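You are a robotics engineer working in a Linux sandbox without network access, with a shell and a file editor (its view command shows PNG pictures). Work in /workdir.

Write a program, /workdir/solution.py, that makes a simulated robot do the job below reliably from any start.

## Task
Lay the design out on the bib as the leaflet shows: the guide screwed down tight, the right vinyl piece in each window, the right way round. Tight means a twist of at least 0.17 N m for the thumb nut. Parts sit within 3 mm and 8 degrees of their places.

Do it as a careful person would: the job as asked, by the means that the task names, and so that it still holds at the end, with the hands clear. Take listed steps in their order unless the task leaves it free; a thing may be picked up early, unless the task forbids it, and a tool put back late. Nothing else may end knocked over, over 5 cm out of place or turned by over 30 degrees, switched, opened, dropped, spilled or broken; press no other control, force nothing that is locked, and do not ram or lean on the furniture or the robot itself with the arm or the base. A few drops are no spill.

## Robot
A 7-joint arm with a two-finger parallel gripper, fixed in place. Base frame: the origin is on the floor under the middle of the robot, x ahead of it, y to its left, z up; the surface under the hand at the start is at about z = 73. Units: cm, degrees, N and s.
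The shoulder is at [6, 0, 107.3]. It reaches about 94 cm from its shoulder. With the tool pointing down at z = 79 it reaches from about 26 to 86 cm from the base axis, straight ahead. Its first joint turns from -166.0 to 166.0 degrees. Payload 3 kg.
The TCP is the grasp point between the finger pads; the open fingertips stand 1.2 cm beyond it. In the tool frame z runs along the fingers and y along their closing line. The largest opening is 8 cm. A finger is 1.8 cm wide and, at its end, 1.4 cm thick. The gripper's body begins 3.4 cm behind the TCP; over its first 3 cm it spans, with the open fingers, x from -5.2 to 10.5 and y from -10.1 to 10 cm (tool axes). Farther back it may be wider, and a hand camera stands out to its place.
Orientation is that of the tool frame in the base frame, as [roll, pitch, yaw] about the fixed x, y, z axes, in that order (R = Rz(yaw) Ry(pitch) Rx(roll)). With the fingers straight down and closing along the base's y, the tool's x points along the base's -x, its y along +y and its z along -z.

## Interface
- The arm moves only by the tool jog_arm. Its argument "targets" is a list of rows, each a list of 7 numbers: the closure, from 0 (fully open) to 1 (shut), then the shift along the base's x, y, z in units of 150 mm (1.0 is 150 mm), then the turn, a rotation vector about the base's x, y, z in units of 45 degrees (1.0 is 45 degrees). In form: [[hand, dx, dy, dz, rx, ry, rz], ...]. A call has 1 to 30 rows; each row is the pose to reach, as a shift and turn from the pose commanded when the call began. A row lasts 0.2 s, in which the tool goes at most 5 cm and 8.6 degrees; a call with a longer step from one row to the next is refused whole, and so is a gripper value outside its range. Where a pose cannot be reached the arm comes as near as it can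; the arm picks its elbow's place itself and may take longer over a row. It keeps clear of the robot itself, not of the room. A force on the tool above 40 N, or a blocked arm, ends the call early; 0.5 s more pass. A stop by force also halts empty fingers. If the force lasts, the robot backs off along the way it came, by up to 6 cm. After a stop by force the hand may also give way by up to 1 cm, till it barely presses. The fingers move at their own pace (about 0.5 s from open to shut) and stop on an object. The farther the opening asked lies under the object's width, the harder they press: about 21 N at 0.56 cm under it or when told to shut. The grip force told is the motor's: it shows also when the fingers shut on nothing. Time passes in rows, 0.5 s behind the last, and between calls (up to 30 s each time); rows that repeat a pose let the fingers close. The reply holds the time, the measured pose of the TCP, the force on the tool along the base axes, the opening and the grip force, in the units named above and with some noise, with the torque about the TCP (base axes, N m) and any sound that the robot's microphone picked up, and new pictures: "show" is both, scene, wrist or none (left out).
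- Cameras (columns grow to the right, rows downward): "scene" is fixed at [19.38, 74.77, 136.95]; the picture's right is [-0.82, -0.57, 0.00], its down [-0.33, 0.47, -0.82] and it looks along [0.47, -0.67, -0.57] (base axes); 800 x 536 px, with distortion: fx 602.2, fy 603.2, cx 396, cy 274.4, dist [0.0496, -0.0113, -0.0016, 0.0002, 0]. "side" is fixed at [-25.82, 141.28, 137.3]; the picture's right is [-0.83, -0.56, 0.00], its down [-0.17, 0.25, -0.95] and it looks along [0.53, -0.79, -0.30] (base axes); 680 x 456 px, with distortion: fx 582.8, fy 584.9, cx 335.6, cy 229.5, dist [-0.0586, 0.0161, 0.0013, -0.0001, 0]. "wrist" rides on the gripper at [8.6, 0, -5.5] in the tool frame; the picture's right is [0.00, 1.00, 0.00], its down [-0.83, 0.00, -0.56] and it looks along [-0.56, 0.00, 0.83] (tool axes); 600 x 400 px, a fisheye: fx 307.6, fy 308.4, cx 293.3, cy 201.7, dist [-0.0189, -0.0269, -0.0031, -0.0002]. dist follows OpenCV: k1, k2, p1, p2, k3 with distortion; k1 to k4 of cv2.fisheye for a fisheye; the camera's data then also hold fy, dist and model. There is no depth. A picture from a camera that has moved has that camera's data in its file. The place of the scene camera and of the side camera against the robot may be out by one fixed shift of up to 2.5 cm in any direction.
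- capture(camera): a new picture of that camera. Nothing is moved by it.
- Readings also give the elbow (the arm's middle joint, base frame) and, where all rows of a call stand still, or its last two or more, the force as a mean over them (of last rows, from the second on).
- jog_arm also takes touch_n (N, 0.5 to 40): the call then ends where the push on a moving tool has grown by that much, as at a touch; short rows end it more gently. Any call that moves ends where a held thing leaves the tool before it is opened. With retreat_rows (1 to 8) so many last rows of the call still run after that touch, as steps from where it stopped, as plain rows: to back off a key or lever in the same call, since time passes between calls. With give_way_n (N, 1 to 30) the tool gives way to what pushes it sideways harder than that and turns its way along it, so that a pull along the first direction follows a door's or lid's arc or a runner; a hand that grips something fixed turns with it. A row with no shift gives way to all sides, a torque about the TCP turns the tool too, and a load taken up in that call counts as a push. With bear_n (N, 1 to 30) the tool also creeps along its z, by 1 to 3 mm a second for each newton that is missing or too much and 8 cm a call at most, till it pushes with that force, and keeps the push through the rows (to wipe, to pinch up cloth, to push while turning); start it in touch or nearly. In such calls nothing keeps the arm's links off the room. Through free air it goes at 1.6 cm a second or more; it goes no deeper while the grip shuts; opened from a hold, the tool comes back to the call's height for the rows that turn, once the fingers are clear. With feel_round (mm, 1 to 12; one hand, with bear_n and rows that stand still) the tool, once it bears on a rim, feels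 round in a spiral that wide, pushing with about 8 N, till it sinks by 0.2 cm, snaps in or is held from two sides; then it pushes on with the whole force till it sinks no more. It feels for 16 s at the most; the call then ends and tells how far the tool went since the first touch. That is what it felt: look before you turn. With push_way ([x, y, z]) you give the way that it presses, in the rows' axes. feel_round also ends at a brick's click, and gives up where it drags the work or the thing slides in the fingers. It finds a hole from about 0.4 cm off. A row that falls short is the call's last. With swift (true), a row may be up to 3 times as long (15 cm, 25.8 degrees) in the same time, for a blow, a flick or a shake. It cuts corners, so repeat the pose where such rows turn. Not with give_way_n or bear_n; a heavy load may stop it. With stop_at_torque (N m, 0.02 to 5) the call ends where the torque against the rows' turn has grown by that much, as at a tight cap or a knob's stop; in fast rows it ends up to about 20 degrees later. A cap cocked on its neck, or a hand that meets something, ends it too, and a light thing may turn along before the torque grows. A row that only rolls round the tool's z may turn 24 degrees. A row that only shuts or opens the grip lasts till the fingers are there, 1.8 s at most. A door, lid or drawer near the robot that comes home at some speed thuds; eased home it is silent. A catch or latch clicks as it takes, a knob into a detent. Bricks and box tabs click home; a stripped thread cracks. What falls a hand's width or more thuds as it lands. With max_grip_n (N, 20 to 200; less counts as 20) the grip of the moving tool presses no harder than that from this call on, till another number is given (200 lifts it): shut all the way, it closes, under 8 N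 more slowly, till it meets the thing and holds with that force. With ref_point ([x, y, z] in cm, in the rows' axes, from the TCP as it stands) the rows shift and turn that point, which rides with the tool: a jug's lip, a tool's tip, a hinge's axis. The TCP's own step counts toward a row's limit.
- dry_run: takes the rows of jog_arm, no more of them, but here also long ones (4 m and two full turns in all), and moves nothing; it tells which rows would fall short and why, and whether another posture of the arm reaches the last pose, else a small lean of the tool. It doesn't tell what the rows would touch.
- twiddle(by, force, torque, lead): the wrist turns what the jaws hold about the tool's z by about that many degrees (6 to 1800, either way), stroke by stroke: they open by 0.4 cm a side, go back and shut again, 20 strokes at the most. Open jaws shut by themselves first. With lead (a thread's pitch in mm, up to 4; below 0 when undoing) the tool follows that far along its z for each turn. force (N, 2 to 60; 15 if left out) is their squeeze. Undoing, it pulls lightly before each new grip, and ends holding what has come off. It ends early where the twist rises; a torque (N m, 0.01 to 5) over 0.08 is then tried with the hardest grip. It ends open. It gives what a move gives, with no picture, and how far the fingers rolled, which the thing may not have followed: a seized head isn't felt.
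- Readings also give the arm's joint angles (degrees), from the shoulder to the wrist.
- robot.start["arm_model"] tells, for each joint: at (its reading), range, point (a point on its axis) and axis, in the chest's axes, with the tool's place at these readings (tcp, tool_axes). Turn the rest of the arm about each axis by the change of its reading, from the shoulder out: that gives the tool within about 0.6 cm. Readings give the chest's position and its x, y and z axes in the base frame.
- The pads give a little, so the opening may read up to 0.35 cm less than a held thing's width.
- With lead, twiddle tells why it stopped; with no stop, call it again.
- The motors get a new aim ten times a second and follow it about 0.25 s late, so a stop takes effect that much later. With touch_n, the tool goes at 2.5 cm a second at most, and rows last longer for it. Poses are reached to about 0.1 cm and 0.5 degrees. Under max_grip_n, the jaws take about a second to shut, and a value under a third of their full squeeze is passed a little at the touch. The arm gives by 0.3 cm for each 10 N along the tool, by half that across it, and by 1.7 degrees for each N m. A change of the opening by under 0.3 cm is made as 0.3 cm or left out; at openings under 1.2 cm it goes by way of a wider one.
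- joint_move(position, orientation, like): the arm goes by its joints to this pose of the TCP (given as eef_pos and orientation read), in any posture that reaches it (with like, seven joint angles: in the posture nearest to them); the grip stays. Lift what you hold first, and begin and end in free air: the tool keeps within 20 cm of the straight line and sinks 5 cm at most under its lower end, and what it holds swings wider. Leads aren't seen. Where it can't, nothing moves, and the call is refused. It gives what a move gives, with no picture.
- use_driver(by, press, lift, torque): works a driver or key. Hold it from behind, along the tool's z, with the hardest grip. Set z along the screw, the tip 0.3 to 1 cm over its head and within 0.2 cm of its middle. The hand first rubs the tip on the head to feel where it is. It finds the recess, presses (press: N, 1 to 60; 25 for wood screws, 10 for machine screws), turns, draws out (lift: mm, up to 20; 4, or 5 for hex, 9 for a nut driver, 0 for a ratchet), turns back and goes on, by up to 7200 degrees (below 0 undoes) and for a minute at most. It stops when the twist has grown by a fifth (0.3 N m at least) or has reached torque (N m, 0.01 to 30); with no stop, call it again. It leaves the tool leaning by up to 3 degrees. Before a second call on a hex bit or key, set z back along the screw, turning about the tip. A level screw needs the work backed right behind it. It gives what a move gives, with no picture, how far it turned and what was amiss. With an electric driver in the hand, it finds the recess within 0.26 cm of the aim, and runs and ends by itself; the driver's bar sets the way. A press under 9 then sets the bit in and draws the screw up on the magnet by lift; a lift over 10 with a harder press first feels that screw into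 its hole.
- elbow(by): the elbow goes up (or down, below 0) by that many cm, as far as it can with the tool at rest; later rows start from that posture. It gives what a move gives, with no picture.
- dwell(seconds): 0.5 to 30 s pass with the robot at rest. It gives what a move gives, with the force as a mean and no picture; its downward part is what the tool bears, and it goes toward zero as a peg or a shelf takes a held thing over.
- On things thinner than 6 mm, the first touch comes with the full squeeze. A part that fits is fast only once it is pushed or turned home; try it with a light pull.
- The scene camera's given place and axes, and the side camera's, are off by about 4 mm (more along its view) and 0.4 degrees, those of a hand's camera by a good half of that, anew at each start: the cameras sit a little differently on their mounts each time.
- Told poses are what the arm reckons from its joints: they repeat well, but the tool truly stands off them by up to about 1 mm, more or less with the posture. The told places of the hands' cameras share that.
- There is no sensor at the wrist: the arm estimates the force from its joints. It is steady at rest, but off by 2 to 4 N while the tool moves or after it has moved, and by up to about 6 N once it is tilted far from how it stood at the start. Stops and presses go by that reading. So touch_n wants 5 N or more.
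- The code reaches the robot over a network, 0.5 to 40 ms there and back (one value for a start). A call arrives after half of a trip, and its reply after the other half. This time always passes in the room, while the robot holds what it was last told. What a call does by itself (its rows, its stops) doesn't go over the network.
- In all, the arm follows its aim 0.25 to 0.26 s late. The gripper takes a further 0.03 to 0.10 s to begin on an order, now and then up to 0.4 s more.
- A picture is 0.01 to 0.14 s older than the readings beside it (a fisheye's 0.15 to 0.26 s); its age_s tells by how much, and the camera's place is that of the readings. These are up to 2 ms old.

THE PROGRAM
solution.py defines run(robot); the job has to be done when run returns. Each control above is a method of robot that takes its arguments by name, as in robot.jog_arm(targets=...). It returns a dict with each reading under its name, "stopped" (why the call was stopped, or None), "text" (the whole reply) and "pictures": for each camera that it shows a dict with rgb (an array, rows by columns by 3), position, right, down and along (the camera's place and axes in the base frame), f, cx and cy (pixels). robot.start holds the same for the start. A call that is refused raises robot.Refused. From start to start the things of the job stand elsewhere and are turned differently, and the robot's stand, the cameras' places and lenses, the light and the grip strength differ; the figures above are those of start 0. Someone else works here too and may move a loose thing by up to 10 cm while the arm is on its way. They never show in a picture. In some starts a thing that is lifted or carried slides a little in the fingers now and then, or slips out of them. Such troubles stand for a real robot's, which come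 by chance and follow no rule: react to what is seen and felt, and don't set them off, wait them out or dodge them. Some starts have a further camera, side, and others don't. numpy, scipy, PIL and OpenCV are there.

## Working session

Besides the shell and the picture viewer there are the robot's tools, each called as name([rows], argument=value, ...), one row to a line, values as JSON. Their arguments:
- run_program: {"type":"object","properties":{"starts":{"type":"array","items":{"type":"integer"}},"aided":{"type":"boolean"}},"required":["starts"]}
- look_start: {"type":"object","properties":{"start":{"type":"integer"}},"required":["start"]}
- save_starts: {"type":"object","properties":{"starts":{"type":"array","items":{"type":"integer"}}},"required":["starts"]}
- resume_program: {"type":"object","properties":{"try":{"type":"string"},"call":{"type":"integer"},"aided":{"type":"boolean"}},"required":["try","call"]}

Start 0 reads:
clock: 0.0
eef_pos: [45.21, -12.27, 100.2]
orientation: [-180.0, 0.0, 180.0]
ft_force: [0.0, 0.0, 0.0]
moment: [0.0, 0.0, 0.0]
grip_width: 8.0
finger_force: 0.1
joint angles: [-1.3, -19.0, -16.2, 149.3, -6.9, 49.3, -12.1]
elbow: [3.13, -2.22, 139.78]
chest position: [-0.0, -0.0, 107.3]
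chest axes: [[1.0, 0.0004, 0.0], [-0.0004, 1.0, 0.0], [0.0, 0.0, 1.0]]
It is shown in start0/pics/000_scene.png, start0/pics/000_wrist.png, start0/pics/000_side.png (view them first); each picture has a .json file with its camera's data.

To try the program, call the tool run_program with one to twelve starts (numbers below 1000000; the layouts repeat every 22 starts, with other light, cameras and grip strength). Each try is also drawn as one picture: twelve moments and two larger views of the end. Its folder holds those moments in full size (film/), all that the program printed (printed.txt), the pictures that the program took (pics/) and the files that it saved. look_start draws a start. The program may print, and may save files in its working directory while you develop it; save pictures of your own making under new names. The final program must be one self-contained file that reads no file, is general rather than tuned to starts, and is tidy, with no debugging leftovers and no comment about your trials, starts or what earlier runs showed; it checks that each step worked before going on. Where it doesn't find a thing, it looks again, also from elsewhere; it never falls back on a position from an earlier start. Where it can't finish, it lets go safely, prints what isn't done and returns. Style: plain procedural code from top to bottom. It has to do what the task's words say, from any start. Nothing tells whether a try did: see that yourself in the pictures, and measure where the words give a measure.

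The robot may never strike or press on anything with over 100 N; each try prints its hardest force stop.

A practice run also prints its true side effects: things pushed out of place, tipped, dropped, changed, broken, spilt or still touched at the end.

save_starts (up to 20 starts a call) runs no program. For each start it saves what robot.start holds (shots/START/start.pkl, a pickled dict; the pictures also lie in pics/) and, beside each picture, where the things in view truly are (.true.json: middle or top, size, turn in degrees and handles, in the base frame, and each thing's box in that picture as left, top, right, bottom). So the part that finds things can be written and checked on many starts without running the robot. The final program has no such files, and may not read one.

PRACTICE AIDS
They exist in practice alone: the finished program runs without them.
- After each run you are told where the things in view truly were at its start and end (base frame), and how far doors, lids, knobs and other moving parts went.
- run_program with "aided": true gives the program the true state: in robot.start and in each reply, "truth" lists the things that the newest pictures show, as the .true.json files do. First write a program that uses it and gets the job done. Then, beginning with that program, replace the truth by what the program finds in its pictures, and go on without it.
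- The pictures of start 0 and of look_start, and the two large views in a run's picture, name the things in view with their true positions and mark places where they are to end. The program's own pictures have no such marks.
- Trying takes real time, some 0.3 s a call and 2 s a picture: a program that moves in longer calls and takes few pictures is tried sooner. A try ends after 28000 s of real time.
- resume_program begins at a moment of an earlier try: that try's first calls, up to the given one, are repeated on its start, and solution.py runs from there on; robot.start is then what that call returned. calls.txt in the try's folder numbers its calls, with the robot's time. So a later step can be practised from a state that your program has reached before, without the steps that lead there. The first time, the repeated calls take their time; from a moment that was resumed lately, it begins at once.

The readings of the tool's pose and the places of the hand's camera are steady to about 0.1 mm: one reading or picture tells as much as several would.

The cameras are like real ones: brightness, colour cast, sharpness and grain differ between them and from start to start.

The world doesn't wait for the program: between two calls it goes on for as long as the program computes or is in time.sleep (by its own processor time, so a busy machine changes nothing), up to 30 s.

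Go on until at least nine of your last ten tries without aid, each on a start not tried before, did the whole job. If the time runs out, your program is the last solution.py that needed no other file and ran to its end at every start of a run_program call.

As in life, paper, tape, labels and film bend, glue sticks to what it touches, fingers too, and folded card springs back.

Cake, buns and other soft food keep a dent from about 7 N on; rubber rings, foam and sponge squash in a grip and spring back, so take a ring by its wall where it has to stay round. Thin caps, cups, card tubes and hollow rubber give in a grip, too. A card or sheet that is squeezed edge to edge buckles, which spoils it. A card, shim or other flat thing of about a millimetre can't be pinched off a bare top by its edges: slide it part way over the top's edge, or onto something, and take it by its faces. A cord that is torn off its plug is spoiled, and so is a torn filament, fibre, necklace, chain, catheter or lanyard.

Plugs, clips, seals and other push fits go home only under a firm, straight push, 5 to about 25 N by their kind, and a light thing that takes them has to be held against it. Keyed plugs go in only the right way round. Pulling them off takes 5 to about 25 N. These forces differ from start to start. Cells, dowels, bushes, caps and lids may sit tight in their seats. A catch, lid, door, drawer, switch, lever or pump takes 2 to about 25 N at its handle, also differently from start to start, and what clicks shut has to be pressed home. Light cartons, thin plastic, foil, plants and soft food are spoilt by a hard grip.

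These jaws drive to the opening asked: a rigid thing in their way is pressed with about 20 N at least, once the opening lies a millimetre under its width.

```bash
cd /workdir; ls -laR . | head -50; cat start0/pics/*.json; nproc; free -g; python3 -c "import cv2, scipy, numpy; print(cv2.__version__, scipy.__version__, numpy.__version__)"
```

```text
.:
total 16
drwxr-xr-x  4 agent agent 4096 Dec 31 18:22 .
drwxr-xr-x 22 root  root  4096 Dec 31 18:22 ..
drwxr-xr-x  2 agent agent 4096 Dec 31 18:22 pics
drwxr-xr-x  3 agent agent 4096 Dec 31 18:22 start0

./pics:
total 8
drwxr-xr-x 2 agent agent 4096 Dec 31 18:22 .
drwxr-xr-x 4 agent agent 4096 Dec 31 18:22 ..

./start0:
total 12
drwxr-xr-x 3 agent agent 4096 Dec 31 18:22 .
drwxr-xr-x 4 agent agent 4096 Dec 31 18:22 ..
drwxr-xr-x 2 agent agent 4096 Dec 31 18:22 pics

./start0/pics:
total 1432
drwxr-xr-x 2 agent agent   4096 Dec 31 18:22 .
drwxr-xr-x 3 agent agent   4096 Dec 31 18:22 ..
-rw-r--r-- 1 agent agent    276 Jan  1  1970 000_scene.json
-rw-r--r-- 1 agent agent 657159 Jan  1  1970 000_scene.png
-rw-r--r-- 1 agent agent    277 Jan  1  1970 000_side.json
-rw-r--r-- 1 agent agent 448688 Jan  1  1970 000_side.png
-rw-r--r-- 1 agent agent    272 Jan  1  1970 000_wrist.json
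-rw-r--r-- 1 agent agent 332692 Jan  1  1970 000_wrist.png
{"position": [19.38, 74.77, 136.95], "right": [-0.8215, -0.5702, 0.0], "down": [-0.3259, 0.4695, -0.8206], "along": [0.4679, -0.6741, -0.5715], "f": 602.2, "cx": 396.0, "cy": 274.4, "fy": 603.2, "dist": [0.0496, -0.0113, -0.0016, 0.0002, 0], "model": "radial", "age_s": 0.099}{"position": [-25.82, 141.28, 137.3], "right": [-0.8315, -0.5556, 0.0], "down": [-0.1693, 0.2534, -0.9524], "along": [0.5292, -0.7919, -0.3047], "f": 582.8, "cx": 335.6, "cy": 229.5, "fy": 584.9, "dist": [-0.0586, 0.0161, 0.0013, -0.0001, 0], "model": "radial", "age_s": 0.059}{"position": [36.65, -12.16, 105.78], "right": [-0.0026, 1.0, 0.0003], "down": [0.8274, 0.002, 0.5616], "along": [0.5616, 0.0018, -0.8275], "f": 307.6, "cx": 293.3, "cy": 201.7, "fy": 308.4, "dist": [-0.0189, -0.0269, -0.0031, -0.0002], "model": "fisheye", "age_s": 0.204}2
               total        used        free      shared  buff/cache   available
Mem:               3           0           3           0           0           3
Swap:              0           0           0
4.12.0 1.16.1 2.3.5
```

View /workdir/start0/pics/000_scene.png

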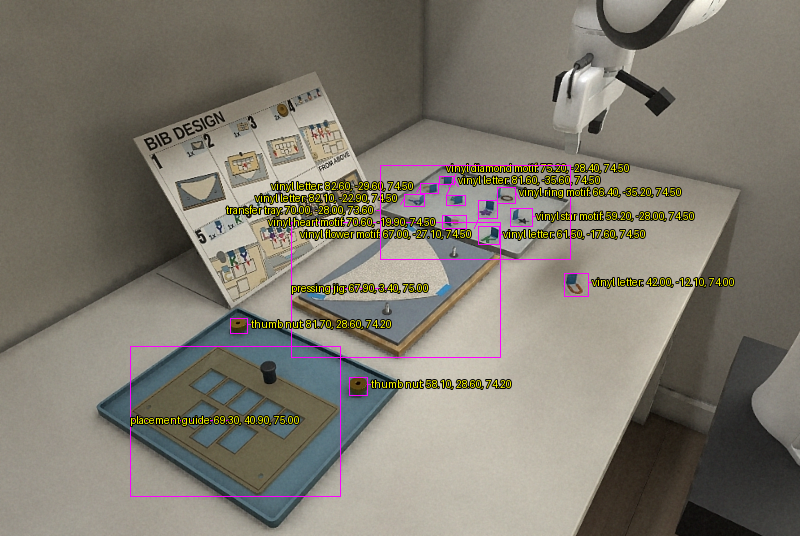

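View /workdir/start0/pics/000_wrist.png

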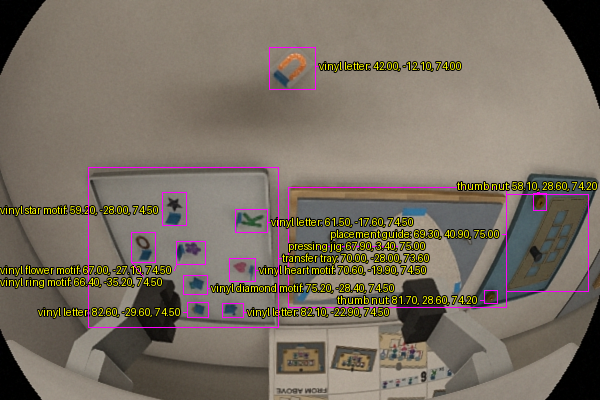

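View /workdir/start0/pics/000_side.png

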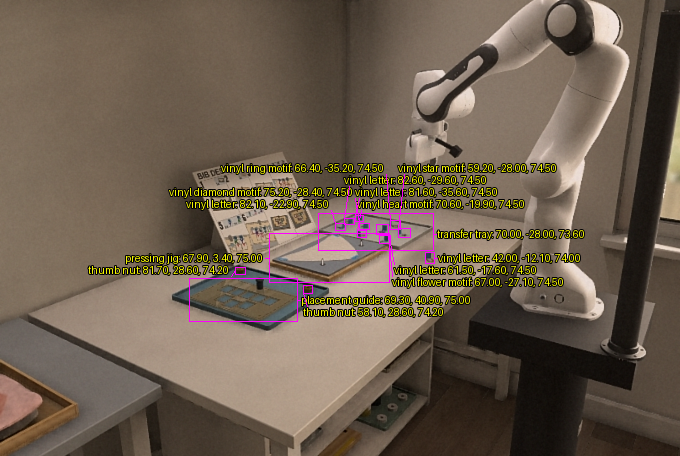

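save_starts(starts=[0,1,2,3,4,5,6,7,8,9,10,11,12,13,14,15,16,17,18,19])

```text
shots/0: start.pkl, pics/000_scene.true.json, pics/000_wrist.true.json, pics/000_side.true.json
shots/1: start.pkl, pics/000_scene.true.json, pics/000_wrist.true.json, pics/000_side.true.json
shots/2: start.pkl, pics/000_scene.true.json, pics/000_wrist.true.json, pics/000_side.true.json
shots/3: start.pkl, pics/000_scene.true.json, pics/000_wrist.true.json, pics/000_side.true.json
shots/4: start.pkl, pics/000_scene.true.json, pics/000_wrist.true.json, pics/000_side.true.json
shots/5: start.pkl, pics/000_scene.true.json, pics/000_wrist.true.json, pics/000_side.true.json
shots/6: start.pkl, pics/000_scene.true.json, pics/000_wrist.true.json, pics/000_side.true.json
shots/7: start.pkl, pics/000_scene.true.json, pics/000_wrist.true.json, pics/000_side.true.json
shots/8: start.pkl, pics/000_scene.true.json, pics/000_wrist.true.json, pics/000_side.true.json
shots/9: start.pkl, pics/000_scene.true.json, pics/000_wrist.true.json, pics/000_side.true.json
shots/10: start.pkl, pics/000_scene.true.json, pics/000_wrist.true.json, pics/000_side.true.json
shots/11: start.pkl, pics/000_scene.true.json, pics/000_wrist.true.json, pics/000_side.true.json
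shots/12: start.pkl, pics/000_scene.true.json, pics/000_wrist.true.json, pics/000_side.true.json
shots/13: start.pkl, pics/000_scene.true.json, pics/000_wrist.true.json, pics/000_side.true.json
shots/14: start.pkl, pics/000_scene.true.json, pics/000_wrist.true.json, pics/000_side.true.json
shots/15: start.pkl, pics/000_scene.true.json, pics/000_wrist.true.json, pics/000_side.true.json
shots/16: start.pkl, pics/000_scene.true.json, pics/000_wrist.true.json, pics/000_side.true.json
shots/17: start.pkl, pics/000_scene.true.json, pics/000_wrist.true.json, pics/000_side.true.json
shots/18: start.pkl, pics/000_scene.true.json, pics/000_wrist.true.json, pics/000_side.true.json
shots/19: start.pkl, pics/000_scene.true.json, pics/000_wrist.true.json, pics/000_side.true.json
```

save_starts(starts=[20,21,22,23,44])

```text
shots/20: start.pkl, pics/000_scene.true.json, pics/000_wrist.true.json, pics/000_side.true.json
shots/21: start.pkl, pics/000_scene.true.json, pics/000_wrist.true.json, pics/000_side.true.json
shots/22: start.pkl, pics/000_scene.true.json, pics/000_wrist.true.json, pics/000_side.true.json
shots/23: start.pkl, pics/000_scene.true.json, pics/000_wrist.true.json, pics/000_side.true.json
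shots/44: start.pkl, pics/000_scene.true.json, pics/000_wrist.true.json, pics/000_side.true.json
```

```bash
cd /workdir; ls -R shots/0; cat shots/0/pics/000_scene.true.json; echo; python3 -c "
import pickle
s=pickle.load(open('shots/0/start.pkl','rb'))
for k,v in s.items():
    if k=='pictures':
        for c,p in v.items():
            print(c,{a:(b if a!='rgb' else b.shape) for a,b in p.items()})
    else: print(k,v)
"; pip list 2>/dev/null
```

```text
shots/0:
pics
start.pkl

shots/0/pics:
000_scene.json
000_scene.png
000_scene.true.json
000_side.json
000_side.png
000_side.true.json
000_wrist.json
000_wrist.png
000_wrist.true.json
{"time_s": 0.0, "things": [{"name": "pressing jig", "centre": [67.9, 3.4, 75.0], "size": [32.0, 22.0, 4.1], "yaw": -91.0, "tilt": 0, "foot_top_z": [73.0, 77.1], "box": [291, 222, 500, 357]}, {"name": "vinyl letter", "centre": [61.5, -17.6, 74.5], "size": [3.0, 3.8, 2.0], "yaw": 168.0, "tilt": 0, "foot_top_z": [73.5, 75.5], "box": [478, 226, 499, 244]}, {"name": "vinyl letter", "centre": [42.0, -12.1, 74.0], "size": [3.0, 3.8, 2.0], "yaw": -134.0, "tilt": 0, "foot_top_z": [73.0, 75.0], "box": [564, 273, 588, 296]}, {"name": "vinyl heart motif", "centre": [70.6, -19.9, 74.5], "size": [3.0, 3.8, 2.0], "yaw": -15.0, "tilt": 0, "foot_top_z": [73.5, 75.5], "box": [442, 215, 466, 228]}, {"name": "vinyl letter", "centre": [82.1, -22.9, 74.5], "size": [3.0, 3.8, 2.0], "yaw": 95.0, "tilt": 0, "foot_top_z": [73.5, 75.5], "box": [404, 194, 424, 206]}, {"name": "vinyl letter", "centre": [81.6, -35.6, 74.5], "size": [3.0, 3.8, 2.0], "yaw": 39.0, "tilt": 0, "foot_top_z": [73.5, 75.5], "box": [439, 176, 454, 184]}, {"name": "vinyl diamond motif", "centre": [75.2, -28.4, 74.5], "size": [3.0, 3.8, 2.0], "yaw": 53.0, "tilt": 0, "foot_top_z": [73.5, 75.5], "box":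 [446, 195, 465, 205]}, {"name": "vinyl letter", "centre": [82.6, -29.6, 74.5], "size": [3.0, 3.8, 2.0], "yaw": 63.0, "tilt": 0, "foot_top_z": [73.5, 75.5], "box": [420, 183, 438, 193]}, {"name": "vinyl flower motif", "centre": [67.0, -27.1, 74.5], "size": [3.0, 3.8, 2.0], "yaw": -177.0, "tilt": 0, "foot_top_z": [73.5, 75.5], "box": [478, 200, 497, 218]}, {"name": "placement guide", "centre": [69.3, 40.9, 75.0], "size": [23.4, 15.6, 3.1], "yaw": -179.0, "tilt": 0, "foot_top_z": [73.5, 76.6], "box": [130, 346, 340, 496]}, {"name": "thumb nut", "centre": [58.1, 28.6, 74.2], "size": [2.5, 2.5, 1.4], "yaw": 43.0, "tilt": 0, "foot_top_z": [73.5, 74.9], "box": [349, 377, 367, 395]}, {"name": "thumb nut", "centre": [81.7, 28.6, 74.2], "size": [2.5, 2.5, 1.4], "yaw": -94.0, "tilt": 0, "foot_top_z": [73.5, 74.9], "box": [230, 318, 247, 333]}, {"name": "vinyl star motif", "centre": [59.2, -28.0, 74.5], "size": [3.0, 3.8, 2.0], "yaw": -98.0, "tilt": 0, "foot_top_z": [73.5, 75.5], "box": [510, 208, 532, 226]}, {"name": "transfer tray", "centre": [70.0, -28.0, 73.6], "size": [26.0, 32.0, 1.3], "yaw": -90.0, "tilt": 0, "foot_top_z": [73.0, 74.3], "box": [380, 165, 570, 259]}, {"name": "vinyl ring motif", "centre": [66.4, -35.2, 74.5], "size": [3.0, 3.8, 2.0], "yaw": -85.0, "tilt": 0, "foot_top_z": [73.5, 75.5], "box": [497, 187, 515, 203]}]}
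stopped None
text clock: 0.0
eef_pos: [45.21, -12.27, 100.2]
orientation: [-180.0, 0.0, 180.0]
ft_force: [0.0, 0.0, 0.0]
moment: [0.0, 0.0, 0.0]
grip_width: 8.0
finger_force: 0.1
joint angles: [-1.3, -19.0, -16.2, 149.3, -6.9, 49.3, -12.1]
elbow: [3.13, -2.22, 139.78]
chest position: [-0.0, -0.0, 107.3]
chest axes: [[1.0, 0.0004, 0.0], [-0.0004, 1.0, 0.0], [0.0, 0.0, 1.0]]
clock 0.0
eef_pos [45.21, -12.27, 100.2]
orientation [-180.0, 0.0, 180.0]
ft_force [0.0, 0.0, 0.0]
moment [0.0, 0.0, 0.0]
grip_width 8.0
finger_force 0.1
joint angles [-1.3, -19.0, -16.2, 149.3, -6.9, 49.3, -12.1]
elbow [3.13, -2.22, 139.78]
chest position [-0.0, -0.0, 107.3]
chest axes [[1.0, 0.0004, 0.0], [-0.0004, 1.0, 0.0], [0.0, 0.0, 1.0]]
scene {'position': array([ 19.38,  74.77, 136.95]), 'right': array([-0.8215, -0.5702,  0.    ]), 'down': array([-0.3259,  0.4695, -0.8206]), 'along': array([ 0.4679, -0.6741, -0.5715]), 'f': 602.2, 'cx': 396.0, 'cy': 274.4, 'fy': 603.2, 'dist': array([ 0.0496, -0.0113, -0.0016,  0.0002,  0.    ]), 'model': 'radial', 'age_s': 0.099, 'rgb': (536, 800, 3)}
wrist {'position': array([ 36.65, -12.16, 105.78]), 'right': array([-2.6e-03,  1.0e+00,  3.0e-04]), 'down': array([0.8274, 0.002 , 0.5616]), 'along': array([ 0.5616,  0.0018, -0.8275]), 'f': 307.6, 'cx': 293.3, 'cy': 201.7, 'fy': 308.4, 'dist': array([-0.0189, -0.0269, -0.0031, -0.0002]), 'model': 'fisheye', 'age_s': 0.204, 'rgb': (400, 600, 3)}
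side {'position': array([-25.82, 141.28, 137.3 ]), 'right': array([-0.8315, -0.5556,  0.    ]), 'down': array([-0.1693,  0.2534, -0.9524]), 'along': array([ 0.5292, -0.7919, -0.3047]), 'f': 582.8, 'cx': 335.6, 'cy': 229.5, 'fy': 584.9, 'dist': array([-0.0586,  0.0161,  0.0013, -0.0001,  0.    ]), 'model': 'radial', 'age_s': 0.059, 'rgb': (456, 680, 3)}
arm_model {'at': [-1.31, -19.03, -16.15, 149.27, -6.89, 49.26, -12.14], 'range': [[-164.0, 164.0], [-99.0, 99.0], [-164.0, 164.0], [6.0, 174.0], [-164.0, 164.0], [-33.0, 179.0], [-209.0, 119.0]], 'point': [[6.0, 0.0, 0.0], [6.0, 0.0, 0.0], [-4.3, 0.24, 29.87], [3.14, -2.23, 32.46], [36.6, -10.43, 13.6], [36.6, -10.43, 13.6], [45.21, -12.28, 2.9]], 'axis': [[0.0, 0.0, 1.0], [0.0229, 0.9997, 0.0], [-0.3259, 0.0075, 0.9454], [0.285, 0.9542, 0.0907], [0.7408, -0.1592, -0.6526], [0.21, 0.9777, -0.0002], [-0.0001, -0.0002, -1.0]], 'slides': [False, False, False, False, False, False, False], 'tcp': [45.2, -12.28, -7.1], 'tool_axes': [[-1.0, -0.0004, 0.0001], [-0.0004, 1.0, -0.0002], [-0.0001, -0.0002, -1.0]]}
```

View /workdir/shots/0/pics/000_scene.png

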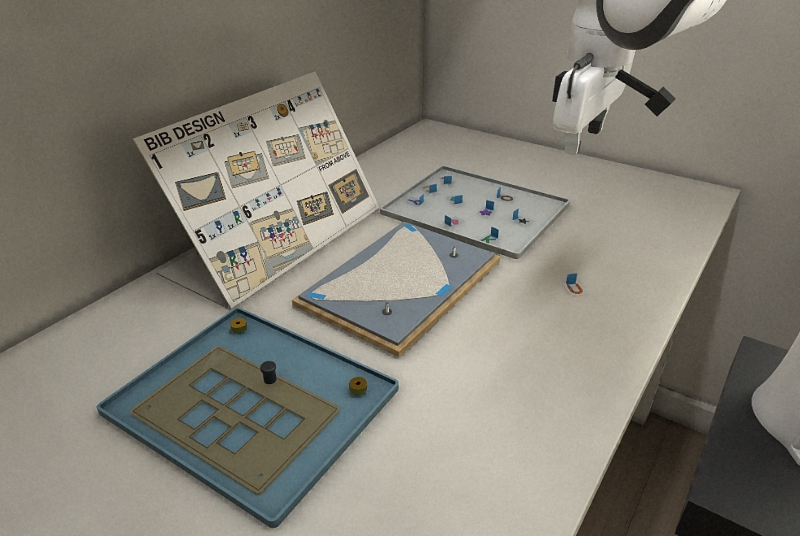

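```bash
cd /workdir; mkdir -p dev; cat > dev/mont.py <<'E'
import cv2, numpy as np, sys
def mont(files,out,cols,scale=1.0,labels=None):
    ims=[]
    for i,f in enumerate(files):
        im=cv2.imread(f) if isinstance(f,str) else f.copy()
        if scale!=1: im=cv2.resize(im,None,fx=scale,fy=scale,interpolation=cv2.INTER_AREA if scale<1 else cv2.INTER_CUBIC)
        if labels: cv2.putText(im,str(labels[i]),(4,16),0,0.55,(0,255,255),1,cv2.LINE_AA)
        ims.append(im)
    h=max(i.shape[0] for i in ims); w=max(i.shape[1] for i in ims)
    rows=(len(ims)+cols-1)//cols
    M=np.zeros((rows*h,cols*w,3),np.uint8)
    for i,im in enumerate(ims):
        if im.ndim==2: im=np.dstack([im]*3)
        M[(i//cols)*h:(i//cols)*h+im.shape[0],(i%cols)*w:(i%cols)*w+im.shape[1]]=im
    cv2.imwrite(out,M)
E
cd dev; python3 -c "
from mont import *
for k in range(4):
    ss=list(range(k*6,min(k*6+6,24)))
    mont([f'../shots/{s}/pics/000_scene.png' for s in ss],f'm{k}.png',3,0.8,ss)
"
```

```text
(no output)
```

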